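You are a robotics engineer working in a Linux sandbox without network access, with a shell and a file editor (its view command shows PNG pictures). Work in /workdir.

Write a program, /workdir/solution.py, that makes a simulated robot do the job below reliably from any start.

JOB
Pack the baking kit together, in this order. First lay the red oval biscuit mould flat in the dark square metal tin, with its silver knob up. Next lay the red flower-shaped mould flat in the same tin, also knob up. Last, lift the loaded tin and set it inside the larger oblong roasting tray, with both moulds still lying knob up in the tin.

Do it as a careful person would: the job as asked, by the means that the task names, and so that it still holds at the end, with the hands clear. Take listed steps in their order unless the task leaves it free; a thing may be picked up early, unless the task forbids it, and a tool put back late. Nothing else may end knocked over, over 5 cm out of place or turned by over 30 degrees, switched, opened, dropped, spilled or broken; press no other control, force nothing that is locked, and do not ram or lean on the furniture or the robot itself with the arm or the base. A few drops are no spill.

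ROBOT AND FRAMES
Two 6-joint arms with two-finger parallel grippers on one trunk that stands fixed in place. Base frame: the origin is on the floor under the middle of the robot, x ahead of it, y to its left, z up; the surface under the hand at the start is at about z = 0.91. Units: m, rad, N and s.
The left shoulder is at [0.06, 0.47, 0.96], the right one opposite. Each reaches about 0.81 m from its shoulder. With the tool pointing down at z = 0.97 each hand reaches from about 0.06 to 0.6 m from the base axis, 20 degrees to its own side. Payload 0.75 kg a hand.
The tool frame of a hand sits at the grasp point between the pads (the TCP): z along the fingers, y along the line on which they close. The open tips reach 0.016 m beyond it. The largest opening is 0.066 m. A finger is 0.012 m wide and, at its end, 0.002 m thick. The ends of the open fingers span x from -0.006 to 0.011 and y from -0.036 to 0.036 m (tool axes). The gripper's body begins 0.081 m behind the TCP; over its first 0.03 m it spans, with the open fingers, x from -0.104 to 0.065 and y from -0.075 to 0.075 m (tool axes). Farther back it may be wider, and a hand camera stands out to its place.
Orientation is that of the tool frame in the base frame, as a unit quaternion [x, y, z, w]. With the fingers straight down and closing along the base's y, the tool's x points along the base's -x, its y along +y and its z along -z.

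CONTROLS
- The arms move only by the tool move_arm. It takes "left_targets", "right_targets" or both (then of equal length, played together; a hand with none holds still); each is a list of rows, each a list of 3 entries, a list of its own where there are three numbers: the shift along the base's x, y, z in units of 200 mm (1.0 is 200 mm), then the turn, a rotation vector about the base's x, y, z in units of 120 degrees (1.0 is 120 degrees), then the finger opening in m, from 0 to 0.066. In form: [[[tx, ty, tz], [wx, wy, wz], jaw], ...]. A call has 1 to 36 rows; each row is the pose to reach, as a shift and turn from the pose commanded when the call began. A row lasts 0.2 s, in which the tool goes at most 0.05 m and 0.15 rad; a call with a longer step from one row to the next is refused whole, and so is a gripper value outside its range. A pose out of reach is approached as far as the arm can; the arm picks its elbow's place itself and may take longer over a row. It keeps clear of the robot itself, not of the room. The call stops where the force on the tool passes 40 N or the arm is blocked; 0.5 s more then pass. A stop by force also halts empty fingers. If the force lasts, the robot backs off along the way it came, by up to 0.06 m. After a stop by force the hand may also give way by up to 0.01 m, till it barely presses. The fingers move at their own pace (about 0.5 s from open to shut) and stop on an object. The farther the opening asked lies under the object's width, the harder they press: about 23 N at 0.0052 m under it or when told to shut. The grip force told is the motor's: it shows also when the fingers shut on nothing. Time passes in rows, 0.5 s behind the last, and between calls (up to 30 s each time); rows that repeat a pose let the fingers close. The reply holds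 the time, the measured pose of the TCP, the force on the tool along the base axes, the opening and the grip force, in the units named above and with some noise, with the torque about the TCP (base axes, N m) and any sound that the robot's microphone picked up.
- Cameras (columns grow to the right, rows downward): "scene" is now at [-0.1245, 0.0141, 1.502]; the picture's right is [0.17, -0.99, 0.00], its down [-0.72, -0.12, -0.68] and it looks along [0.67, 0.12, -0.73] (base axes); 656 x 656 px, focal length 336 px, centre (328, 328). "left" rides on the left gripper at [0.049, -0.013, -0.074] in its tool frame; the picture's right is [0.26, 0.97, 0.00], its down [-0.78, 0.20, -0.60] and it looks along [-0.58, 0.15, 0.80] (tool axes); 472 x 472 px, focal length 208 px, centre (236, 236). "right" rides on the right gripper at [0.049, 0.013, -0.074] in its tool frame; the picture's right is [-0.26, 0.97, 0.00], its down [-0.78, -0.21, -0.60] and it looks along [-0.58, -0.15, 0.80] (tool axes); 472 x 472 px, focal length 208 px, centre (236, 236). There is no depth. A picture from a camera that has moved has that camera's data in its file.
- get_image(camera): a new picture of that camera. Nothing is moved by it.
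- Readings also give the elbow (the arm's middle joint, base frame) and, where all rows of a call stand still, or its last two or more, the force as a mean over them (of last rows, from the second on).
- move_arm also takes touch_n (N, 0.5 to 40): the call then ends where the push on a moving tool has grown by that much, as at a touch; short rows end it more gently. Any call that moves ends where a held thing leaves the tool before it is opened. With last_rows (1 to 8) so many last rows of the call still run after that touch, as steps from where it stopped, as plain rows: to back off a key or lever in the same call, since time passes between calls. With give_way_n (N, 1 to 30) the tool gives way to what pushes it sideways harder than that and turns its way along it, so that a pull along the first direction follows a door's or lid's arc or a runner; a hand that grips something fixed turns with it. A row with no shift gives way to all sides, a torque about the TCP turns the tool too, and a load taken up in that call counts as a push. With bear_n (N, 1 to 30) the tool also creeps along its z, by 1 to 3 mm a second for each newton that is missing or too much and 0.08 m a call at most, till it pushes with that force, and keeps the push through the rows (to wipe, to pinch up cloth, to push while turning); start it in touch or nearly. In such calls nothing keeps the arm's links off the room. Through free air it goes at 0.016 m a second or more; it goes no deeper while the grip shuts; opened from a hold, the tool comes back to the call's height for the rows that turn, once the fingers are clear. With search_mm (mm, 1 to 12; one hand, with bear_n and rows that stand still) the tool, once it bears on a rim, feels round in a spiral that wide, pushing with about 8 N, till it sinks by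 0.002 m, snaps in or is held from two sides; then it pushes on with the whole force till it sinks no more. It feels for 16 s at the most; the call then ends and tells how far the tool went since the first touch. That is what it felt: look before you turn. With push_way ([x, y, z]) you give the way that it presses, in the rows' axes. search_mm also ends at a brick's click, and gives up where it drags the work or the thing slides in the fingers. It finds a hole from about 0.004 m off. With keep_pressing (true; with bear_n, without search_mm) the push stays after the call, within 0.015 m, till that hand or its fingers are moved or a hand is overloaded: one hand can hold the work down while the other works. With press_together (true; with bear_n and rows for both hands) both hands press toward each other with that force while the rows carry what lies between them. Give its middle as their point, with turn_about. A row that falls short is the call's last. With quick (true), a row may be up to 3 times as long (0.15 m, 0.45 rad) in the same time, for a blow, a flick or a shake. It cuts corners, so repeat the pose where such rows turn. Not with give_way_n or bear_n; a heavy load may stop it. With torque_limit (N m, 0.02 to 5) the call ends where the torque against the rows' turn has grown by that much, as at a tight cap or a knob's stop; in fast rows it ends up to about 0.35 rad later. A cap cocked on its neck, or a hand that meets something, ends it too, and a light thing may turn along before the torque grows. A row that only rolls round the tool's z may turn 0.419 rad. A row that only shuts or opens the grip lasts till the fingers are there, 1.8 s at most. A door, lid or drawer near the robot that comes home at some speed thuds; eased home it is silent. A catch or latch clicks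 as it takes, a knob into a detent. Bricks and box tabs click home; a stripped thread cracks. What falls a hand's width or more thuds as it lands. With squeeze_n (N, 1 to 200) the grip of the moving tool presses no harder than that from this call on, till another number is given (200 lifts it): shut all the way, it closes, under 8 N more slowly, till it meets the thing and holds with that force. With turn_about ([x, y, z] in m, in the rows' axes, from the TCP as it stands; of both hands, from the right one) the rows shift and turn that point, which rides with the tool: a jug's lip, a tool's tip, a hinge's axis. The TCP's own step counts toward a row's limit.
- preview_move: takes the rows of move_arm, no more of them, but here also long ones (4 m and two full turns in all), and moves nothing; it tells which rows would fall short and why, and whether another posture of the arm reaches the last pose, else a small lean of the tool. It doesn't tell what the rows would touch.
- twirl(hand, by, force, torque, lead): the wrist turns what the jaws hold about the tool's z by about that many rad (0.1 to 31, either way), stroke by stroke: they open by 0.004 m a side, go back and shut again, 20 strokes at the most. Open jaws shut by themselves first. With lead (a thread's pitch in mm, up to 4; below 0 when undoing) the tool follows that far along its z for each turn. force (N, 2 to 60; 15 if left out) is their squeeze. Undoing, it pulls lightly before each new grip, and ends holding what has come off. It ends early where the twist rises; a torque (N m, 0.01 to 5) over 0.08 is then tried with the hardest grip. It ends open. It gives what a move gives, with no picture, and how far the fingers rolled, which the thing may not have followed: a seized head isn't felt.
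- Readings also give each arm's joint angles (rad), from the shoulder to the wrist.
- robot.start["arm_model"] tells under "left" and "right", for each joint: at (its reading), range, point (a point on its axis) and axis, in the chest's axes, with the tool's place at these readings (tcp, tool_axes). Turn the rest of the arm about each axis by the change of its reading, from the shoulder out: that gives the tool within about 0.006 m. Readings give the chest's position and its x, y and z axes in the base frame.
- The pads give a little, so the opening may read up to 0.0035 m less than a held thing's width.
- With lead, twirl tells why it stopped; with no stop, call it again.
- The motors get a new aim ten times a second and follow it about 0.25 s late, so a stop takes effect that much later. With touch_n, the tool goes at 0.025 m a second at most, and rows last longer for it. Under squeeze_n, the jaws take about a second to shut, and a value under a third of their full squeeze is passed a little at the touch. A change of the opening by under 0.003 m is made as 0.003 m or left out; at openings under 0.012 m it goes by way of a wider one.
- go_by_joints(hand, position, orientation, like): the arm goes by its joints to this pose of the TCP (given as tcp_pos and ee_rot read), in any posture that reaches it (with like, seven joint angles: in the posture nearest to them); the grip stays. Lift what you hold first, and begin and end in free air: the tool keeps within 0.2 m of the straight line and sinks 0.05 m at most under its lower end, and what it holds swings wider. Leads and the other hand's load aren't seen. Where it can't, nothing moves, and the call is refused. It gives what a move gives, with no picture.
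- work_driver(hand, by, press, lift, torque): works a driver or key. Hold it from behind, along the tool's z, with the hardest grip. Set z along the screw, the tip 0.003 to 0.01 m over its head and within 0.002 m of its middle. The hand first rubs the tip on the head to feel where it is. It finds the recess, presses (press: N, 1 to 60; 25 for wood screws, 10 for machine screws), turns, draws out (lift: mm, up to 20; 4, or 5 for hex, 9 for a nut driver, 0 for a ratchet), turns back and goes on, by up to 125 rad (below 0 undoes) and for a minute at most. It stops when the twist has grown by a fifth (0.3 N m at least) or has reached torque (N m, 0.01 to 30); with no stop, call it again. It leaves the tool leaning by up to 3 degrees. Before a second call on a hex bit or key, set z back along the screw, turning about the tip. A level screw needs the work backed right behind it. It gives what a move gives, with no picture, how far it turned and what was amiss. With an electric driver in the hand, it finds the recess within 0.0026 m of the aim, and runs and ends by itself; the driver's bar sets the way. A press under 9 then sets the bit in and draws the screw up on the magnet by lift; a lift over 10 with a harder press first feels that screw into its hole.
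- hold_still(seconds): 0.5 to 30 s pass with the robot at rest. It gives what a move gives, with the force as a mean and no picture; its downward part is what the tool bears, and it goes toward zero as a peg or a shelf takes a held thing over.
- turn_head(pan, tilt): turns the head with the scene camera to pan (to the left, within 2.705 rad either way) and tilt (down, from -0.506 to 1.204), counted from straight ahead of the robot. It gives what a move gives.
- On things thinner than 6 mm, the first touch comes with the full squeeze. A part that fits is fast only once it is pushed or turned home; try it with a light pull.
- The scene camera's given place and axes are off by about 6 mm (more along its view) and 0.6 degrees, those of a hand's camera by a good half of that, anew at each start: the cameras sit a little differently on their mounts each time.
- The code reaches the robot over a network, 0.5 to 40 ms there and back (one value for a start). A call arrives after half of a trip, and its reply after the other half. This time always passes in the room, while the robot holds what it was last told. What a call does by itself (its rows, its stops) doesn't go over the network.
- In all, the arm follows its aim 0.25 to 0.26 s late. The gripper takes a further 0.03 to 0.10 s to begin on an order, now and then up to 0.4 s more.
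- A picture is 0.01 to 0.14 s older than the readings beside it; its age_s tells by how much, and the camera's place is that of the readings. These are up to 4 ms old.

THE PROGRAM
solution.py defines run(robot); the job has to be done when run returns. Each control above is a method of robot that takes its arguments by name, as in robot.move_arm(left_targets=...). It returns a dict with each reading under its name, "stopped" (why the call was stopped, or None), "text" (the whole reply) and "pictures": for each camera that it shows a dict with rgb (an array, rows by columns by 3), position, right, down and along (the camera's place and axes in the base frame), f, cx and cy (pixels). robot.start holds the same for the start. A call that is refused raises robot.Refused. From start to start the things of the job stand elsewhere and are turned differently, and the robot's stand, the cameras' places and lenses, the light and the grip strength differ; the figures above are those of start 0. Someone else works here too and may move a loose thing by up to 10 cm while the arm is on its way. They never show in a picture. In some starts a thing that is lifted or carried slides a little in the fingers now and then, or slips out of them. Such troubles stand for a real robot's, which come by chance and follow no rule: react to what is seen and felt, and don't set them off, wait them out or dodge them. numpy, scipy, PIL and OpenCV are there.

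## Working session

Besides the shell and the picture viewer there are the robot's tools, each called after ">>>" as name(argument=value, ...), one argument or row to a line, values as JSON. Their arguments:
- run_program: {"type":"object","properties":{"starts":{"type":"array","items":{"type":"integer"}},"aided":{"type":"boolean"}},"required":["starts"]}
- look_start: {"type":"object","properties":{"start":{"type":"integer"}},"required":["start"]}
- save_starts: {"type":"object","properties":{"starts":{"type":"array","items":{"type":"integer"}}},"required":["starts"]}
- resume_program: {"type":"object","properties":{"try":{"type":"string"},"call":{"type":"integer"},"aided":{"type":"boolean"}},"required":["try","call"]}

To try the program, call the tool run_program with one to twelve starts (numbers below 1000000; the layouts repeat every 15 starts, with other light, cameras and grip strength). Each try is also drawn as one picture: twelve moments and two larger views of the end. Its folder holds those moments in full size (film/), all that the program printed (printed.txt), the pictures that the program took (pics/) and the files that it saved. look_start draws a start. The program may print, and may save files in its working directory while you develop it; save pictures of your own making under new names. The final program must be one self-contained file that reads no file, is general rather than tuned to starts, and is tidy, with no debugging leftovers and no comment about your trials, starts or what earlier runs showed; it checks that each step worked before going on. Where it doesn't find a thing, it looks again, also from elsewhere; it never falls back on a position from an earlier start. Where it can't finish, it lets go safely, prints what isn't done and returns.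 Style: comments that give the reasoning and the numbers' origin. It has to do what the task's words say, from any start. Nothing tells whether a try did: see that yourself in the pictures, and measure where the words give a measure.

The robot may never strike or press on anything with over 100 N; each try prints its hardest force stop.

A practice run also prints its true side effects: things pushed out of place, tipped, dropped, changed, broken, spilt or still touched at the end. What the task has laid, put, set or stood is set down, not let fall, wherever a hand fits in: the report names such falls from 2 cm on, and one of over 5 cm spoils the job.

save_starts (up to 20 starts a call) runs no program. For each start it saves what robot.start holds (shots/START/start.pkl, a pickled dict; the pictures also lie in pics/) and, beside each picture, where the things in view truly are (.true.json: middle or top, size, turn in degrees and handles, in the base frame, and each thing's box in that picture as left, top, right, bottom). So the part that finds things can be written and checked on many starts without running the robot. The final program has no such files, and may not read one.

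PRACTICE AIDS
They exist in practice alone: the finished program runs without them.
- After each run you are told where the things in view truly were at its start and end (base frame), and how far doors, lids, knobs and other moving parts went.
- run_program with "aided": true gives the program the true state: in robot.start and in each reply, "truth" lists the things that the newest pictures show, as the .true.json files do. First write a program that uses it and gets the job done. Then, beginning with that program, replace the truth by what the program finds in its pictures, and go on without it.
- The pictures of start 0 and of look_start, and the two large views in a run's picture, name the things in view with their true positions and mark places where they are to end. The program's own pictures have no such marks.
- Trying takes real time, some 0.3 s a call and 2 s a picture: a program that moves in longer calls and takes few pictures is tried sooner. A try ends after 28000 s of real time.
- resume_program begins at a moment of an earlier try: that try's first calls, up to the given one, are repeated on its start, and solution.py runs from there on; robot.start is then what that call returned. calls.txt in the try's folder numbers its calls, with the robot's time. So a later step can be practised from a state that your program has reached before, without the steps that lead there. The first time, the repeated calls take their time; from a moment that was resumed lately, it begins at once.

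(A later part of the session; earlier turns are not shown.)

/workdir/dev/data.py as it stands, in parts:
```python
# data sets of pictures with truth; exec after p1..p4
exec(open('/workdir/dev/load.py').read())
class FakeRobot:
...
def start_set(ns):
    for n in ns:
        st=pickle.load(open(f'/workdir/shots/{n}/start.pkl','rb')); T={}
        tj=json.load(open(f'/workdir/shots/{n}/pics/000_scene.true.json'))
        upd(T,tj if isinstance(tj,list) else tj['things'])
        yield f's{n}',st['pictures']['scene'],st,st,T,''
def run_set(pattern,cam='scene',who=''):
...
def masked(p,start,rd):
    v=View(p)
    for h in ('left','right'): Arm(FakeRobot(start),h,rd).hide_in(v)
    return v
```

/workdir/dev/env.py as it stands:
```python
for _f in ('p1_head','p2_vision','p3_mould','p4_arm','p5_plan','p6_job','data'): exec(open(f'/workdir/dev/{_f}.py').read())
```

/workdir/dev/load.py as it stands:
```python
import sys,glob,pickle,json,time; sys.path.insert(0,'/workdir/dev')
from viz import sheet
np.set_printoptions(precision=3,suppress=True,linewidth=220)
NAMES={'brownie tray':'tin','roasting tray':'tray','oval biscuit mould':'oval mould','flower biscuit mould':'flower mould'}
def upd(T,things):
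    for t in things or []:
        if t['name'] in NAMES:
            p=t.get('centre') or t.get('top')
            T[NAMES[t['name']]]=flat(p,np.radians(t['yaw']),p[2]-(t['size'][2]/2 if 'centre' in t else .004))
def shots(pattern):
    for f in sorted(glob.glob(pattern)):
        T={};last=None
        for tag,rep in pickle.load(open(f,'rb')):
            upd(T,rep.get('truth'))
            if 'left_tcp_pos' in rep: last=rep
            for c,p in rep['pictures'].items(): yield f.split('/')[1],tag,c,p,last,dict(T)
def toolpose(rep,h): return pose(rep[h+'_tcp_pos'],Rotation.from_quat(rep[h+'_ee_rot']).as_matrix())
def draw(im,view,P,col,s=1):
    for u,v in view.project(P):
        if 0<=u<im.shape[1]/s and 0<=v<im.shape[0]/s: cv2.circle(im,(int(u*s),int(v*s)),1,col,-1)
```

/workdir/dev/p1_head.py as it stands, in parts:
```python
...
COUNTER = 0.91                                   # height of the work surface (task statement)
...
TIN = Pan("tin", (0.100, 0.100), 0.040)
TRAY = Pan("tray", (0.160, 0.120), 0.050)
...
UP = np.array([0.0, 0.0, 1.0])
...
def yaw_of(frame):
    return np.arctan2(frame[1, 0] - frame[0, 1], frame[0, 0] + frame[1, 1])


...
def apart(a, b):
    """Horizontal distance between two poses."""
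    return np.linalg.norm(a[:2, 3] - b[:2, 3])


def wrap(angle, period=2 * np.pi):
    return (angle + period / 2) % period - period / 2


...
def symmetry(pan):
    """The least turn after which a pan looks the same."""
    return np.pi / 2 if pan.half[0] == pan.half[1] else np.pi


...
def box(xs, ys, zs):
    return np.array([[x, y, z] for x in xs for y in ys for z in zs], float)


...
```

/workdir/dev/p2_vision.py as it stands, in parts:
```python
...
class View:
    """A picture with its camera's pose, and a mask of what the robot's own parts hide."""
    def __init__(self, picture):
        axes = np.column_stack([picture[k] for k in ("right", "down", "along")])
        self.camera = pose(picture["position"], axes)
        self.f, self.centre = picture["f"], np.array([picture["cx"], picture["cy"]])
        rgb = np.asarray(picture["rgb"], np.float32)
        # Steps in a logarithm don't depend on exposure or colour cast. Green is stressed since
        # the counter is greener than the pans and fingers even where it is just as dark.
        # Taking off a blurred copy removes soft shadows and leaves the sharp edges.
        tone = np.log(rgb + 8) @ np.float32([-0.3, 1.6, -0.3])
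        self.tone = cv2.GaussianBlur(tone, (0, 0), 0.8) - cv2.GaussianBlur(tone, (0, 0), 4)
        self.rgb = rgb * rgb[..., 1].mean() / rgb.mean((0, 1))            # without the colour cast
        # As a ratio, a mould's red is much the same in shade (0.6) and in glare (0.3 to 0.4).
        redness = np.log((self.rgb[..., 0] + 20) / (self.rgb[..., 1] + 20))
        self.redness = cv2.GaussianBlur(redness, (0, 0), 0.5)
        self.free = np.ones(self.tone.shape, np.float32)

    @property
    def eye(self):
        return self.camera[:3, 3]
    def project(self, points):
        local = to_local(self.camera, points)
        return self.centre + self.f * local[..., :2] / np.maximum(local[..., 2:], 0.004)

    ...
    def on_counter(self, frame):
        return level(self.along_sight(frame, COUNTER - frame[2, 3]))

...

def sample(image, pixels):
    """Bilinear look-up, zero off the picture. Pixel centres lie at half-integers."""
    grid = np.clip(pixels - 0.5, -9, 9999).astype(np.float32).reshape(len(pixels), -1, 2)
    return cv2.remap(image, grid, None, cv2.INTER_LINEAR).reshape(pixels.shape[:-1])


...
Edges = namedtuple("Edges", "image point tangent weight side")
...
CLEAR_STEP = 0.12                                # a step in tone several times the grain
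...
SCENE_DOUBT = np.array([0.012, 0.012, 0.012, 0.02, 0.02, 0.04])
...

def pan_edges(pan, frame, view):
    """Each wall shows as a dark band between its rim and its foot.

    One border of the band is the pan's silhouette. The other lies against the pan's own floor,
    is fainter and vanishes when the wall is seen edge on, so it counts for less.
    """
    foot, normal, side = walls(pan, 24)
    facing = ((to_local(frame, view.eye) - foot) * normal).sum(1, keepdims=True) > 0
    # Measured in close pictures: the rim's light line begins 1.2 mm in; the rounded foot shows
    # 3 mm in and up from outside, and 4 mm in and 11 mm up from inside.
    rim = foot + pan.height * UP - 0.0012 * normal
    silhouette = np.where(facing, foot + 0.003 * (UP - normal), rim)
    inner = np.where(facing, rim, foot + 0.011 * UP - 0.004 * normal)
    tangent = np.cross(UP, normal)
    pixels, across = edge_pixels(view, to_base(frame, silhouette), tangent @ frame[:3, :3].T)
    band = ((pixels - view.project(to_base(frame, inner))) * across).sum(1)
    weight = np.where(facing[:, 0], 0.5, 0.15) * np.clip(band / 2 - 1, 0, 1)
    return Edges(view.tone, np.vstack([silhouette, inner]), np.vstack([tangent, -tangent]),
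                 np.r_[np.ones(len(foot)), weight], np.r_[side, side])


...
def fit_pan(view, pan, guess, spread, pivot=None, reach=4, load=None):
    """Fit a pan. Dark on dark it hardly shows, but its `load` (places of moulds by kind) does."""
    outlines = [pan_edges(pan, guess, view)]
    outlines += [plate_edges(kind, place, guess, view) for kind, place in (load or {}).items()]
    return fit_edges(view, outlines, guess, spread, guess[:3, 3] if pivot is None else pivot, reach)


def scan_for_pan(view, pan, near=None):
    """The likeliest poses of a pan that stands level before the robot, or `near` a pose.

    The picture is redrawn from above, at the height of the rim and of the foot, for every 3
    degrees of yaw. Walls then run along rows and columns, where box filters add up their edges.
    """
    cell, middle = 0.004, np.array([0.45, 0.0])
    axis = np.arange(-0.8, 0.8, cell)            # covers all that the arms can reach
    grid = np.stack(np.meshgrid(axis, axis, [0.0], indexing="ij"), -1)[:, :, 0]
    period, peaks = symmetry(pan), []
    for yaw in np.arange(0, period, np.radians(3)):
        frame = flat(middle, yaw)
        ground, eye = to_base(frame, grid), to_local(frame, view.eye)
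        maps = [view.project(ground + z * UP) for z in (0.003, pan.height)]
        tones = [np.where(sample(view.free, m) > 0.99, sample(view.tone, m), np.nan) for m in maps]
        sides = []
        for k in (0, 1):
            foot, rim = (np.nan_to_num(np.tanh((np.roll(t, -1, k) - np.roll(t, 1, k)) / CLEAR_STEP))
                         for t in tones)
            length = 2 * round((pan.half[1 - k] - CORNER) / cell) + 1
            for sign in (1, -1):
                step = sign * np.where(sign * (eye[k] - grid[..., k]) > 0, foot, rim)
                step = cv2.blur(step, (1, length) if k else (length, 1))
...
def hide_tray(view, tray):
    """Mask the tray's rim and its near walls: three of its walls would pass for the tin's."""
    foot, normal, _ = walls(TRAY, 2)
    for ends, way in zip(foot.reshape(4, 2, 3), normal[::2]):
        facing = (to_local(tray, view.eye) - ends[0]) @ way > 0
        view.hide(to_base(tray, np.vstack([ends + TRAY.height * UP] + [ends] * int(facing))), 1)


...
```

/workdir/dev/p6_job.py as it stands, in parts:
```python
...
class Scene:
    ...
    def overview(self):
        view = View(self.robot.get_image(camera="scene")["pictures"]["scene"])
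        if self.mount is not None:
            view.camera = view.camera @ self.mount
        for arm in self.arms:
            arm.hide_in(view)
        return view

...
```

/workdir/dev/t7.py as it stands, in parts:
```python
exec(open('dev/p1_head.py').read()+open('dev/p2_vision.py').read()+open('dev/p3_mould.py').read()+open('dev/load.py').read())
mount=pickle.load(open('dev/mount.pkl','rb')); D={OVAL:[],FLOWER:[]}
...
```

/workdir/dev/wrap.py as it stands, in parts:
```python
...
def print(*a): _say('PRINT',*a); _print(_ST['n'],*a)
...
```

View /tmp/a.png

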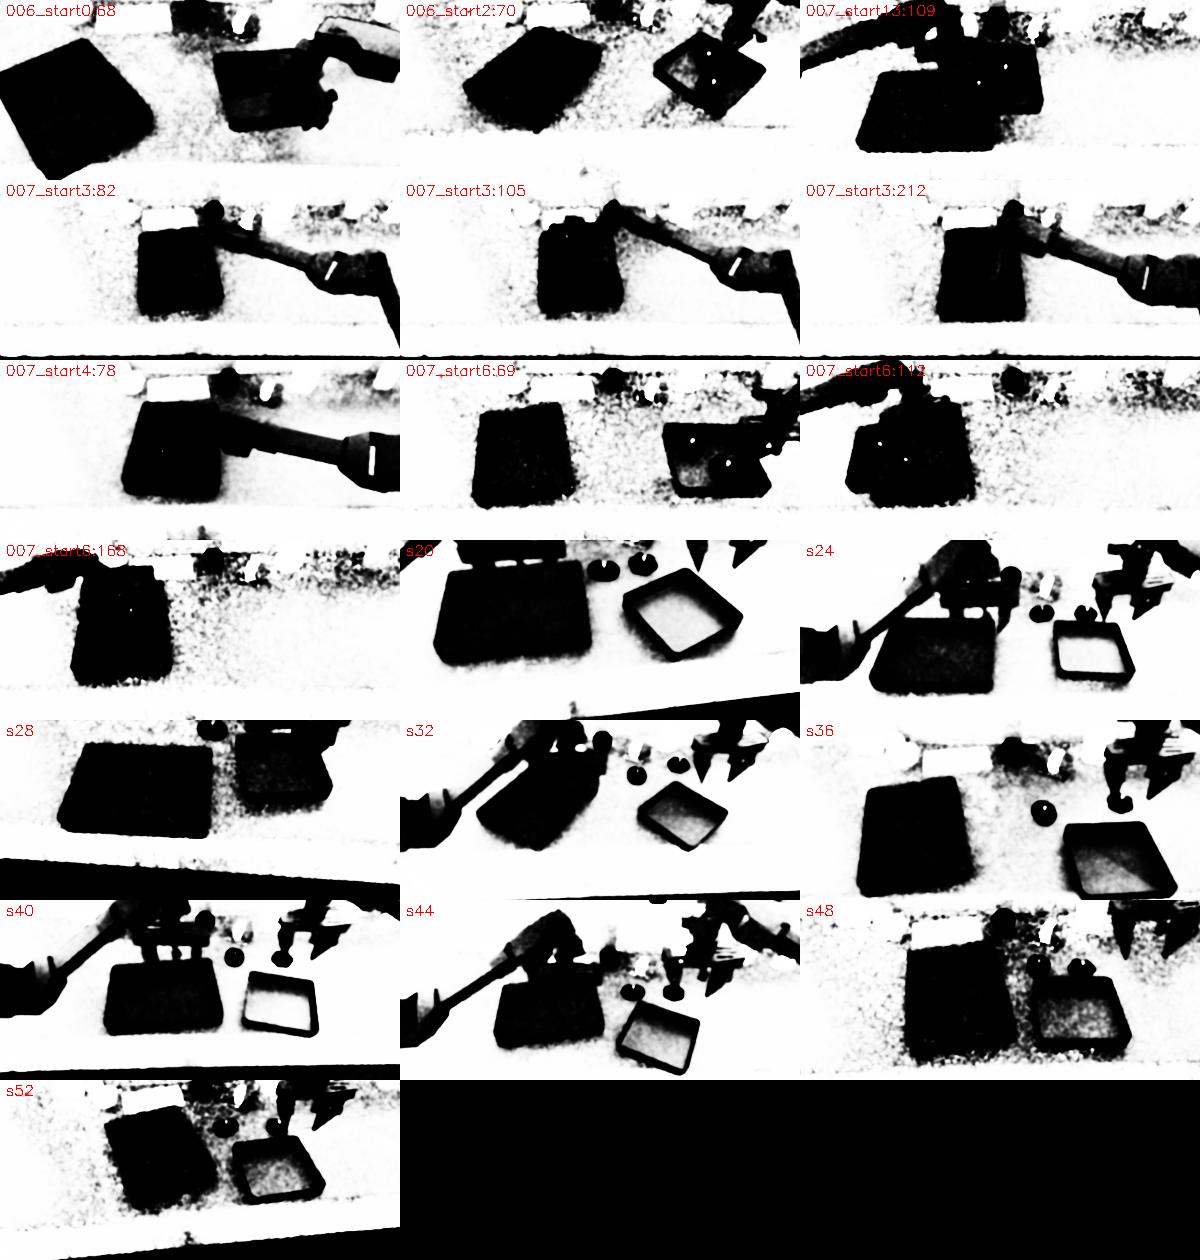

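View /tmp/b.png

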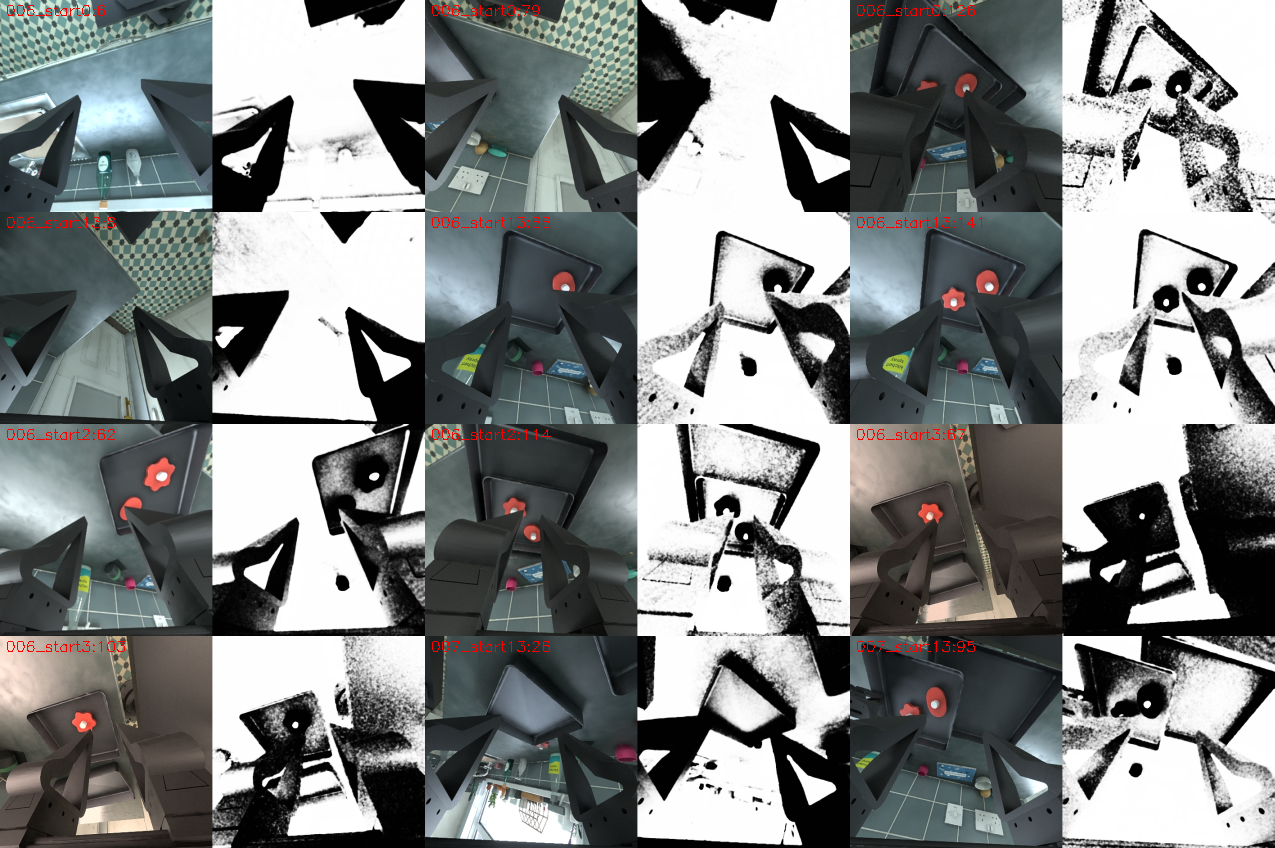

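```bash
cd /workdir; cat dev/ed.py; mkdir -p dev/old; cp dev/p*.py dev/old/; cat > /tmp/e.py <<'EOF'
import sys; sys.path.insert(0,'/workdir/dev')
def sub(f,a,b):
    s=open('/workdir/dev/'+f).read(); assert s.count(a)==1,(f,a,s.count(a)); open('/workdir/dev/'+f,'w').write(s.replace(a,b))
f='p2_vision.py'
sub(f,'''        self.free = np.ones(self.tone.shape, np.float32)

    @property''','''        self.free = np.ones(self.tone.shape, np.float32)
        self.counter = None                      # see Overview

    @property''')
sub(f,'''def sample(image, pixels):''','''class Overview(View):
    """A view that the counter mostly fills, with a map of what has its colour (+) or a pan's (-)."""

    def __init__(self, picture):
        super().__init__(picture)
        # Glare makes the counter brighter but less green. With greenness counting 12 times as
        # much as brightness the two cancel, and the tray lies 0.6 to 1 below the counter.
        shade = np.log(cv2.GaussianBlur(self.rgb, (0, 0), 1.3) + 8) @ np.float32([-5.67, 12.34, -5.67])
        strip = box(np.linspace(0.2, 0.8, 60), np.linspace(-0.68, 0.68, 130), [COUNTER])
        usual = np.percentile(sample(shade, self.project(strip)), 60)
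        self.counter = CLEAR_STEP * np.tanh((shade - np.float32(usual) + 0.38) / 0.2)


def sample(image, pixels):''')
sub(f,'''    tangent = np.cross(UP, normal)
    pixels, across = edge''','''    tangent = np.cross(UP, normal)
    if clearest(view, pan) is view.counter:
        return Edges(view.counter, silhouette, tangent, np.ones(len(foot)), side)
    pixels, across = edge''')
sub(f,'''def pan_edges(pan, frame, view):''','''def clearest(view, pan):
    """The image in which a pan shows best. From afar the tray's walls differ only in colour."""
    return view.counter if pan is TRAY and view.counter is not None else view.tone


def pan_edges(pan, frame, view):''')
sub(f,'''        tones = [np.where(sample(view.free, m) > 0.99, sample(view.tone, m), np.nan) for m in maps]''','''        tones = [np.where(sample(view.free, m) > 0.99, sample(image, m), np.nan) for m in maps]''')
sub(f,'''    period, peaks = symmetry(pan), []''','''    image, period, peaks = clearest(view, pan), symmetry(pan), []''')
sub('p6_job.py','''view = View(self.robot.get_image(camera="scene")''','''view = Overview(self.robot.get_image(camera="scene")''')
sub('data.py','v=View(p)','v=Overview(p)')
EOF
python /tmp/e.py
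cat > dev/t10.py <<'EOF'
exec(open('/workdir/dev/env.py').read())
cv2.setNumThreads(1)
from multiprocessing import Pool
items=list(start_set(range(60)))+list(run_set('00[3-9]*',who='survey'))
def one(k):
    name,p,st,rd,T,w=items[k]
    v=masked(p,st,rd)
    fits=sorted((fit_pan(v,TRAY,g,SCENE_DOUBT) for g in scan_for_pan(v,TRAY)),key=lambda f:-f.evidence); b=fits[0]
    riv=[f for f in fits if apart(v.on_counter(f.pose),v.on_counter(b.pose))>.015][:1]
    c=v.counter; v.counter=None; ft=fit_pan(v,TRAY,b.pose,SCENE_DOUBT/3,reach=2.5); tone=v.tone; v.tone=tone+c; fb=fit_pan(v,TRAY,b.pose,SCENE_DOUBT/3,reach=2.5);v.tone=tone; v.counter=c
    hide_tray(v,b.pose); tf=sorted((fit_pan(v,TIN,g,SCENE_DOUBT) for g in scan_for_pan(v,TIN)),key=lambda f:-f.evidence); t=tf[0]
    triv=[f for f in tf if apart(v.on_counter(f.pose),v.on_counter(t.pose))>.015][:1]
    E=lambda F,n:np.r_[1e3*(v.on_counter(F)-T[n])[:2,3],1e3*(F[2,3]-COUNTER),np.degrees(wrap(yaw_of(F)-yaw_of(T[n]),np.pi/2))]
    return name,b.score,b.evidence,riv[0].evidence if riv else 0,E(b.pose,'tray'),E(ft.pose,'tray'),E(fb.pose,'tray'),E(t.pose,'tin'),t.score,t.evidence,triv[0].evidence if triv else 0,apart(T['tin'],T['tray'])
R=Pool(2).map(one,range(len(items))); pickle.dump(R,open('/tmp/R.pkl','wb'))
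np.set_printoptions(precision=1)
for r in R:
    if r[1]<.8 or r[3]>.8*r[2] or np.abs(r[4][:2]).max()>22 or np.abs(r[7][:2]).max()>22 or r[10]>.8*r[9]: print(r[0],'tray %.2f %.0f riv %.0f'%r[1:4],r[4],'tin %.2f %.0f riv %.0f'%r[8:11],r[7],'%.2f'%r[11])
G=[r for r in R if r[11]>.15 and np.abs(r[7][:2]).max()<35]
for k,n in((4,'ground'),(5,'tone'),(6,'both')):
    D=np.array([r[k]-r[7] for r in G]); print(n,D.mean(0),D.std(0),np.abs(D).max(0))
D=np.array([r[4]-r[6] for r in G]); print(D.mean(0),D.std(0),np.abs(D).max(0))
EOF
export OMP_NUM_THREADS=1 OPENBLAS_NUM_THREADS=1; time python dev/t10.py
```

```text
def sub(p,*pairs):
    s=open(p).read()
    for a,b in pairs:
        assert s.count(a)==1,(p,a,s.count(a))
        s=s.replace(a,b)
    open(p,'w').write(s)
def cut(p,a,b,new):
    s=open(p).read(); i=s.index(a); j=s.index(b,i+1) if b else len(s); open(p,'w').write(s[:i]+new+s[j:])
s0 tray 0.80 38 riv 32 [-19.2   1.3  -2.2  -2.2] tin 0.95 109 riv 57 [-27.3  10.2 -10.6   0. ] 0.43
s1 tray 0.71 66 riv 35 [12.5 -6.1 20.3 -0.2] tin 0.92 101 riv 44 [ 16.9 -12.2  18.4  -0.5] 0.34
s2 tray 0.35 33 riv 31 [-137.5 -460.8    0.7  -16.2] tin 0.88 67 riv 66 [ 13.  458.7  -0.   18.5] 0.45
s3 tray 0.77 39 riv 28 [-18.3 -13.4  -3.5  -0.3] tin 0.92 87 riv 64 [-12.9  -4.5  -4.   -0.9] 0.30
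s4 tray 0.67 62 riv 32 [-5.  -6.5 19.7 -1. ] tin 0.96 120 riv 50 [-7.7 -7.9  2.3  0.3] 0.44
s5 tray 0.72 43 riv 27 [-0.6 11.  18.9 -0.4] tin 0.95 97 riv 24 [ 7.5  3.9  6.5 -0.6] 0.38
s6 tray 0.74 71 riv 0 [-12.5  -6.    3.7  -0.2] tin 0.98 123 riv 68 [-7.7  2.4 -4.1  0.2] 0.48
s7 tray 0.65 61 riv 27 [-9.8 -2.5  8.7 -0.8] tin 0.98 116 riv 46 [-1.3  4.6 -6.1  0.7] 0.34
s9 tray 0.41 35 riv 33 [  15.2 -373.1   -2.4   -3. ] tin 0.63 65 riv 60 [-39.8 385.3  -4.1   2. ] 0.44
s10 tray 0.80 76 riv 39 [-15.   -8.4   3.3  -0.6] tin 0.96 110 riv 54 [-11.2  -3.3   2.4  -0.3] 0.34
s11 tray 0.31 30 riv 30 [-115.1 -294.3   -0.     2.7] tin 0.95 75 riv 43 [ 2.9  0.8 -6.7 -0. ] 0.36
s12 tray 0.66 62 riv 40 [-3.3 -3.9 12.4  0.3] tin 0.96 107 riv 45 [-4.4 -5.7  3.3  0.1] 0.44
s14 tray 0.43 34 riv 29 [-109.6 -268.     0.   -35.4] tin 0.89 61 riv 46 [1.4 3.1 0.6 0.5] 0.36
s15 tray 0.79 40 riv 32 [ 1.2 -5.5  7.6 -0.8] tin 0.98 84 riv 43 [ 3.5 -5.9  6.4  0. ] 0.43
s17 tray 0.30 27 riv 26 [-145.5 -465.6   -1.   -17.9] tin 0.83 80 riv 65 [ 11.7 450.4   0.9  17.8] 0.45
s18 tray 0.42 32 riv 29 [ -40.2 -229.9    0.3  -11.5] tin 0.76 56 riv 42 [  8.2 311.3   0.    9.9] 0.30
s19 tray 0.70 65 riv 0 [-24.8   1.7  11.6  -0.2] tin 0.93 115 riv 48 [-21.1   5.1  -0.3   0.4] 0.44
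s20 tray 0.76 52 riv 29 [-9.8 -1.5  2.8 -0.3] tin 0.94 113 riv 32 [-5.6  0.7 -0.1 -0.3] 0.38
s21 tray 0.80 76 riv 0 [-4.4 -8.9 14.3  0.1] tin 0.98 122 riv 71 [ 0.5 -8.7  3.7  0.7] 0.48
s22 tray 0.71 67 riv 37 [-15.2  -4.9  10.1  -1. ] tin 0.94 117 riv 58 [-8.8 -2.5 -0.7 -0. ] 0.34
s24 tray 0.83 41 riv 32 [-10.6 -25.8  -2.4  -0.6] tin 0.94 101 riv 66 [-10.2 -18.7   0.8  -0.5] 0.44
s26 tray 0.33 32 riv 30 [-122.8 -280.3    1.6    2.6] tin 0.95 75 riv 41 [-7.1 14.3 -0.9  0.1] 0.36
s27 tray 0.69 64 riv 40 [-6.8 -9.8 10.1  0.2] tin 0.97 121 riv 61 [-7.8 -0.9 -7.4 -0.3] 0.44
s29 tray 0.62 58 riv 37 [  3.9 -14.4  15.7  -1.4] tin 0.94 98 riv 61 [  2.8 -14.8   1.3  -0.3] 0.36
s30 tray 0.77 46 riv 32 [-0.9  0.7  7.9 -0.1] tin 0.96 83 riv 44 [-1.7  1.3 -1.7  0.3] 0.43
s32 tray 0.34 33 riv 31 [-150.2 -459.7   -0.2  -16.8] tin 0.94 69 riv 65 [  6.2 454.1   0.1  17.2] 0.45
s33 tray 0.74 36 riv 31 [ 0.8 18.   8.3  0.4] tin 0.88 92 riv 58 [ 4.5 17.8 10.2  0.2] 0.30
s34 tray 0.68 64 riv 31 [ 3.   9.  19.3  0.9] tin 0.94 119 riv 49 [ 4.1 12.7 -2.   0.5] 0.44
s35 tray 0.63 59 riv 39 [-15.5   1.6  11.5  -0.5] tin 0.98 124 riv 49 [-14.1   2.6   0.8   0.3] 0.38
s36 tray 0.79 75 riv 0 [-14.7 -11.1   3.6  -0.3] tin 0.97 124 riv 60 [-9.7 -3.9 -5.7  0.5] 0.48
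s37 tray 0.70 37 riv 32 [-10.9  -2.1   4.2  -0.8] tin 0.95 119 riv 60 [-6.1  2.9 -3.7 -0.2] 0.34
s39 tray 0.67 41 riv 32 [-22.1  -4.9  -5.    0.9] tin 0.92 107 riv 60 [-10.2   4.1  -5.9  -0.3] 0.44
s41 tray 0.32 31 riv 30 [-133.7 -293.3    3.7    2.3] tin 0.94 74 riv 46 [-12.2  -0.7  -6.3  -0.7] 0.36
s42 tray 0.68 63 riv 39 [ 1.6  7.3 14.5 -0. ] tin 0.98 120 riv 45 [-5.6  6.4 -1.8 -0.4] 0.44
s44 tray 0.55 35 riv 33 [ -62.9 -295.3    0.5  -35.7] tin 0.88 47 riv 35 [ 7.  -3.1  0.9  0.1] 0.36
s45 tray 0.74 46 riv 31 [ -4.1 -14.3  -9.4  -0.5] tin 0.92 95 riv 53 [-6.5 -6.9 -5.2 -0.5] 0.43
s47 tray 0.35 33 riv 32 [-135.2 -462.2    0.1  -16.8] tin 0.92 68 riv 35 [ 6.4 -0.8 -2.8 -0.7] 0.45
s48 tray 0.62 59 riv 34 [-13.3   5.9  11.3  -0.4] tin 0.85 98 riv 62 [-4.1 13.2 -3.1  1.2] 0.30
s49 tray 0.68 64 riv 33 [-9.   0.3 14.4  0.7] tin 0.94 119 riv 54 [-5.8  2.  -1.5  0.9] 0.44
s50 tray 0.79 31 riv 26 [-0.2 -1.8  0.9 -0.8] tin 0.95 96 riv 29 [ 0.5 -2.3  5.4 -1.2] 0.38
s51 tray 0.37 33 riv 32 [ -72.3 -401.2    0.8   -9.6] tin 0.96 63 riv 57 [ 0.3  3.  -0.8  0.1] 0.48
s52 tray 0.60 56 riv 32 [-7.4 -6.3 15.9 -1.2] tin 0.97 116 riv 57 [-0.6 -8.   6.   0.6] 0.34
s54 tray 0.75 72 riv 0 [-14.8   1.   -3.1   0.6] tin 0.93 103 riv 51 [ -9.2  17.6 -12.    0.3] 0.44
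s56 tray 0.78 40 riv 29 [-4.5 -2.1  2.7 -0.5] tin 0.97 123 riv 48 [-3.1 -0.9 -0.2 -0.2] 0.36
s57 tray 0.33 32 riv 31 [-118.7 -388.9   -0.9   36.9] tin 0.68 73 riv 59 [-32.4 403.8   3.7 -36.7] 0.44
s59 tray 0.59 56 riv 0 [15.   5.5  5.4 -0.1] tin 0.94 97 riv 54 [  6.8   9.9 -10.8   0. ] 0.36
006_start0:4 tray 0.81 77 riv 40 [-17.    6.   -0.   -0.8] tin 0.95 112 riv 55 [-25.8  12.6 -10.1  -0. ] 0.43
006_start0:34 tray 0.81 77 riv 39 [-16.9   6.2  -0.3  -0.6] tin 0.95 112 riv 56 [-25.6  12.5  -9.9  -0. ] 0.43
006_start0:58 tray 0.81 77 riv 40 [-17.1   5.9   0.4  -0.6] tin 0.97 114 riv 56 [-25.7  12.5 -10.   -0. ] 0.43
006_start0:117 tray 0.81 77 riv 40 [-16.9   6.2   0.4  -0.7] tin 0.58 66 riv 54 [ 10.   28.5 -13.2  -0.6] 0.00
006_start0:124 tray 0.82 78 riv 40 [-17.3   5.8   1.2  -0.7] tin 0.58 66 riv 40 [ 10.1  28.5 -13.   -0.6] 0.00
006_start0:131 tray 0.81 78 riv 40 [-17.1   6.    0.5  -0.7] tin 0.59 67 riv 56 [ 10.2  28.6 -13.3  -0.6] 0.00
006_start0:138 tray 0.81 78 riv 40 [-17.3   5.8   0.2  -0.6] tin 0.58 66 riv 43 [ 10.1  28.5 -13.4  -0.5] 0.00
006_start13:4 tray 0.74 71 riv 41 [3.8 2.1 4.5 0.1] tin 0.96 114 riv 60 [-0.4  1.4  1.1  0.5] 0.34
006_start13:36 tray 0.78 74 riv 40 [4.2 0.3 9.5 0.1] tin 0.93 111 riv 55 [-0.7  1.2  1.1  0.5] 0.34
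006_start13:64 tray 0.75 72 riv 39 [4.  1.4 6.8 0. ] tin 0.93 112 riv 43 [-0.6  1.6  0.3  2.1] 0.34
006_start13:81 tray 0.74 71 riv 41 [3.5 2.6 3.8 0.1] tin 0.93 110 riv 51 [-0.7  1.2  0.6  0.5] 0.34
006_start13:100 tray 0.73 70 riv 40 [ 3.8  2.   5.9 -0. ] tin 0.93 111 riv 45 [-0.3  1.2  1.1  0.4] 0.34
006_start13:119 tray 0.80 73 riv 37 [3.4 0.1 8.2 0.1] tin 0.94 111 riv 46 [-0.8  1.2  1.   0.5] 0.34
006_start13:139 tray 0.74 71 riv 39 [3.9 1.9 4.7 0. ] tin 0.94 112 riv 51 [-0.7  1.3  1.   0.5] 0.34
006_start2:4 tray 0.60 55 riv 0 [-0.8  7.  15.8  1.6] tin 0.95 110 riv 44 [7.  3.2 2.2 0.8] 0.45
006_start2:35 tray 0.54 52 riv 37 [3.4 6.7 5.2 1. ] tin 0.95 110 riv 50 [7.  3.1 1.7 0.7] 0.45
006_start2:60 tray 0.52 50 riv 34 [4.8 7.1 4.5 1.3] tin 0.94 109 riv 54 [6.9 3.2 1.4 0.6] 0.45
006_start2:112 tray 0.50 47 riv 36 [3.5 5.7 7.8 1.4] tin 0.43 49 riv 39 [ 305.6 -320.7    0.6   18. ] 0.03
006_start3:4 tray 0.67 64 riv 33 [-19.  -15.4   4.6  -1.4] tin 0.90 103 riv 54 [-11.9  -5.3  -6.2  -0.6] 0.30
006_start3:34 tray 0.68 65 riv 36 [-19.5 -15.6   5.9  -1.5] tin 0.94 108 riv 53 [-12.2  -5.2  -6.5   1. ] 0.30
006_start3:65 tray 0.67 64 riv 36 [-18.5 -14.6   3.9  -0.9] tin 0.98 112 riv 52 [-12.4  -5.2  -6.8   0.9] 0.30
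006_start3:74 tray 0.73 69 riv 33 [-18.5 -15.1   3.7  -1.2] tin 0.97 112 riv 49 [-12.4  -5.3  -6.6   1. ] 0.30
006_start3:83 tray 0.67 64 riv 34 [-16.3 -13.8   2.   -0.1] tin 0.98 113 riv 52 [-12.3  -5.3  -6.5   0.4] 0.30
006_start3:92 tray 0.69 66 riv 35 [-17.6 -15.    2.9  -1.6] tin 0.98 112 riv 55 [-12.4  -5.2  -6.2   0.9] 0.30
006_start3:101 tray 0.67 64 riv 34 [-15.1 -14.3   4.4  -0.5] tin 0.97 112 riv 56 [-12.4  -5.3  -6.6   0.9] 0.30
007_start13:4 tray 0.74 71 riv 41 [3.7 1.8 4.5 0. ] tin 0.97 114 riv 59 [-0.4  1.5  0.5  0.4] 0.34
007_start13:24 tray 0.78 72 riv 40 [ 3.7 -1.  10.4  0.1] tin 0.94 113 riv 55 [-0.4  1.6  0.7  2.1] 0.34
007_start13:79 tray 0.74 70 riv 40 [3.8 2.2 3.5 0.1] tin 0.97 116 riv 58 [-0.3  1.4  1.   0.5] 0.34
007_start13:124 tray 0.83 73 riv 40 [ 4.1 -0.1  7.4  1.6] tin 0.75 68 riv 55 [31.6  1.9 -6.8  0.6] 0.02
007_start3:4 tray 0.68 65 riv 35 [-18.8 -15.1   2.9  -1.5] tin 0.92 105 riv 63 [-12.1  -5.3  -6.2  -0.1] 0.30
007_start3:33 tray 0.71 68 riv 34 [-16.3 -14.2   2.6  -0.3] tin 0.97 111 riv 59 [-12.2  -5.2  -6.1   1. ] 0.30
007_start3:60 tray 0.67 64 riv 33 [-17.2 -14.2   4.5  -0.8] tin 0.98 113 riv 60 [-12.5  -5.2  -6.8   1. ] 0.30
007_start3:136 tray 0.69 66 riv 42 [-16.5 -13.    1.7  -1.2] tin 0.99 114 riv 67 [-13.2  -6.7  -8.3   0.1] 0.26
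007_start3:176 tray 0.65 62 riv 41 [-16.4 -13.2   1.4  -1.2] tin 0.99 116 riv 57 [-13.   -7.   -9.1  -0.5] 0.25
007_start3:233 tray 0.75 71 riv 38 [-16.5 -14.1   4.   -1.3] tin 0.76 73 riv 65 [-46.8 -30.4 -11.4   0.8] 0.01
007_start3:247 tray 0.75 71 riv 39 [-16.4 -13.7   5.7  -1.7] tin 0.77 68 riv 67 [-46.8 -30.6 -11.6   0.6] 0.01
007_start3:261 tray 0.77 74 riv 39 [-14.9 -14.3   4.9  -0.7] tin 0.60 65 riv 59 [232.4  24.6   0.8  -0.6] 0.01
007_start3:284 tray 0.78 74 riv 39 [-16.6 -14.    4.6  -1.3] tin 0.67 73 riv 71 [232.4  22.6   0.1  -0.4] 0.01
007_start4:4 tray 0.68 64 riv 33 [-1.7 -8.4 20.4 -0.6] tin 0.93 118 riv 50 [ -4.6 -11.5   3.7  -0.2] 0.44
007_start4:35 tray 0.68 64 riv 37 [-1.8 -8.5 19.7 -0.5] tin 0.93 118 riv 51 [ -4.4 -11.4   3.6  -0.2] 0.44
007_start4:61 tray 0.68 64 riv 37 [-3.6 -8.6 19.5 -0.7] tin 0.96 122 riv 46 [ -4.3 -11.4   3.6  -0.2] 0.44
007_start4:110 tray 0.69 63 riv 38 [-9.5 -8.  23.  -0.1] tin 0.71 79 riv 77 [40.6 -8.7  5.5 -1.5] 0.03
007_start6:4 tray 0.77 74 riv 0 [-9.5 -5.6  3.7 -0.3] tin 0.97 123 riv 64 [-7.5  2.5 -4.9  0.2] 0.48
007_start6:32 tray 0.76 73 riv 0 [-9.9 -5.2  2.8 -0.2] tin 0.97 123 riv 42 [-7.3  2.6 -4.8  0.3] 0.48
007_start6:58 tray 0.76 72 riv 0 [-11.4  -6.3   5.9  -0.1] tin 0.97 123 riv 61 [-7.4  2.6 -4.8  0.2] 0.48
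007_start6:132 tray 0.56 54 riv 49 [45.9  1.9  5.7 -0.6] tin 0.73 67 riv 40 [ -1.2 -16.    8.3   1.4] 0.06
007_start6:146 tray 0.52 49 riv 48 [44.5  1.9  5.  -0.4] tin 0.70 65 riv 65 [ -1.2 -15.9   8.6   1.5] 0.06
007_start6:179 tray 0.75 71 riv 42 [-11.7  -6.4   9.    0.3] tin 0.48 52 riv 46 [183.3 -75.2   1.9  -5.8] 0.05
ground [ -9.3 -28.9   7.4  -1.5] [29.8 90.1  5.7  5.6] [141.6 461.4  21.3  35.9]
tone [ -8.7 -29.2   5.5  -1.5] [30.  90.2  6.   5.6] [142.1 462.   21.5  35.9]
both [ -8.8 -28.8   5.6  -1.5] [29.9 90.3  5.8  5.6] [142.1 461.9  20.9  35.9]
[-0.5 -0.1  1.8 -0. ] [2.7 1.7 1.5 0.2] [7.7 6.1 5.6 0.5]
real	3m25.124s
user	6m19.583s
sys	0m14.531s
```

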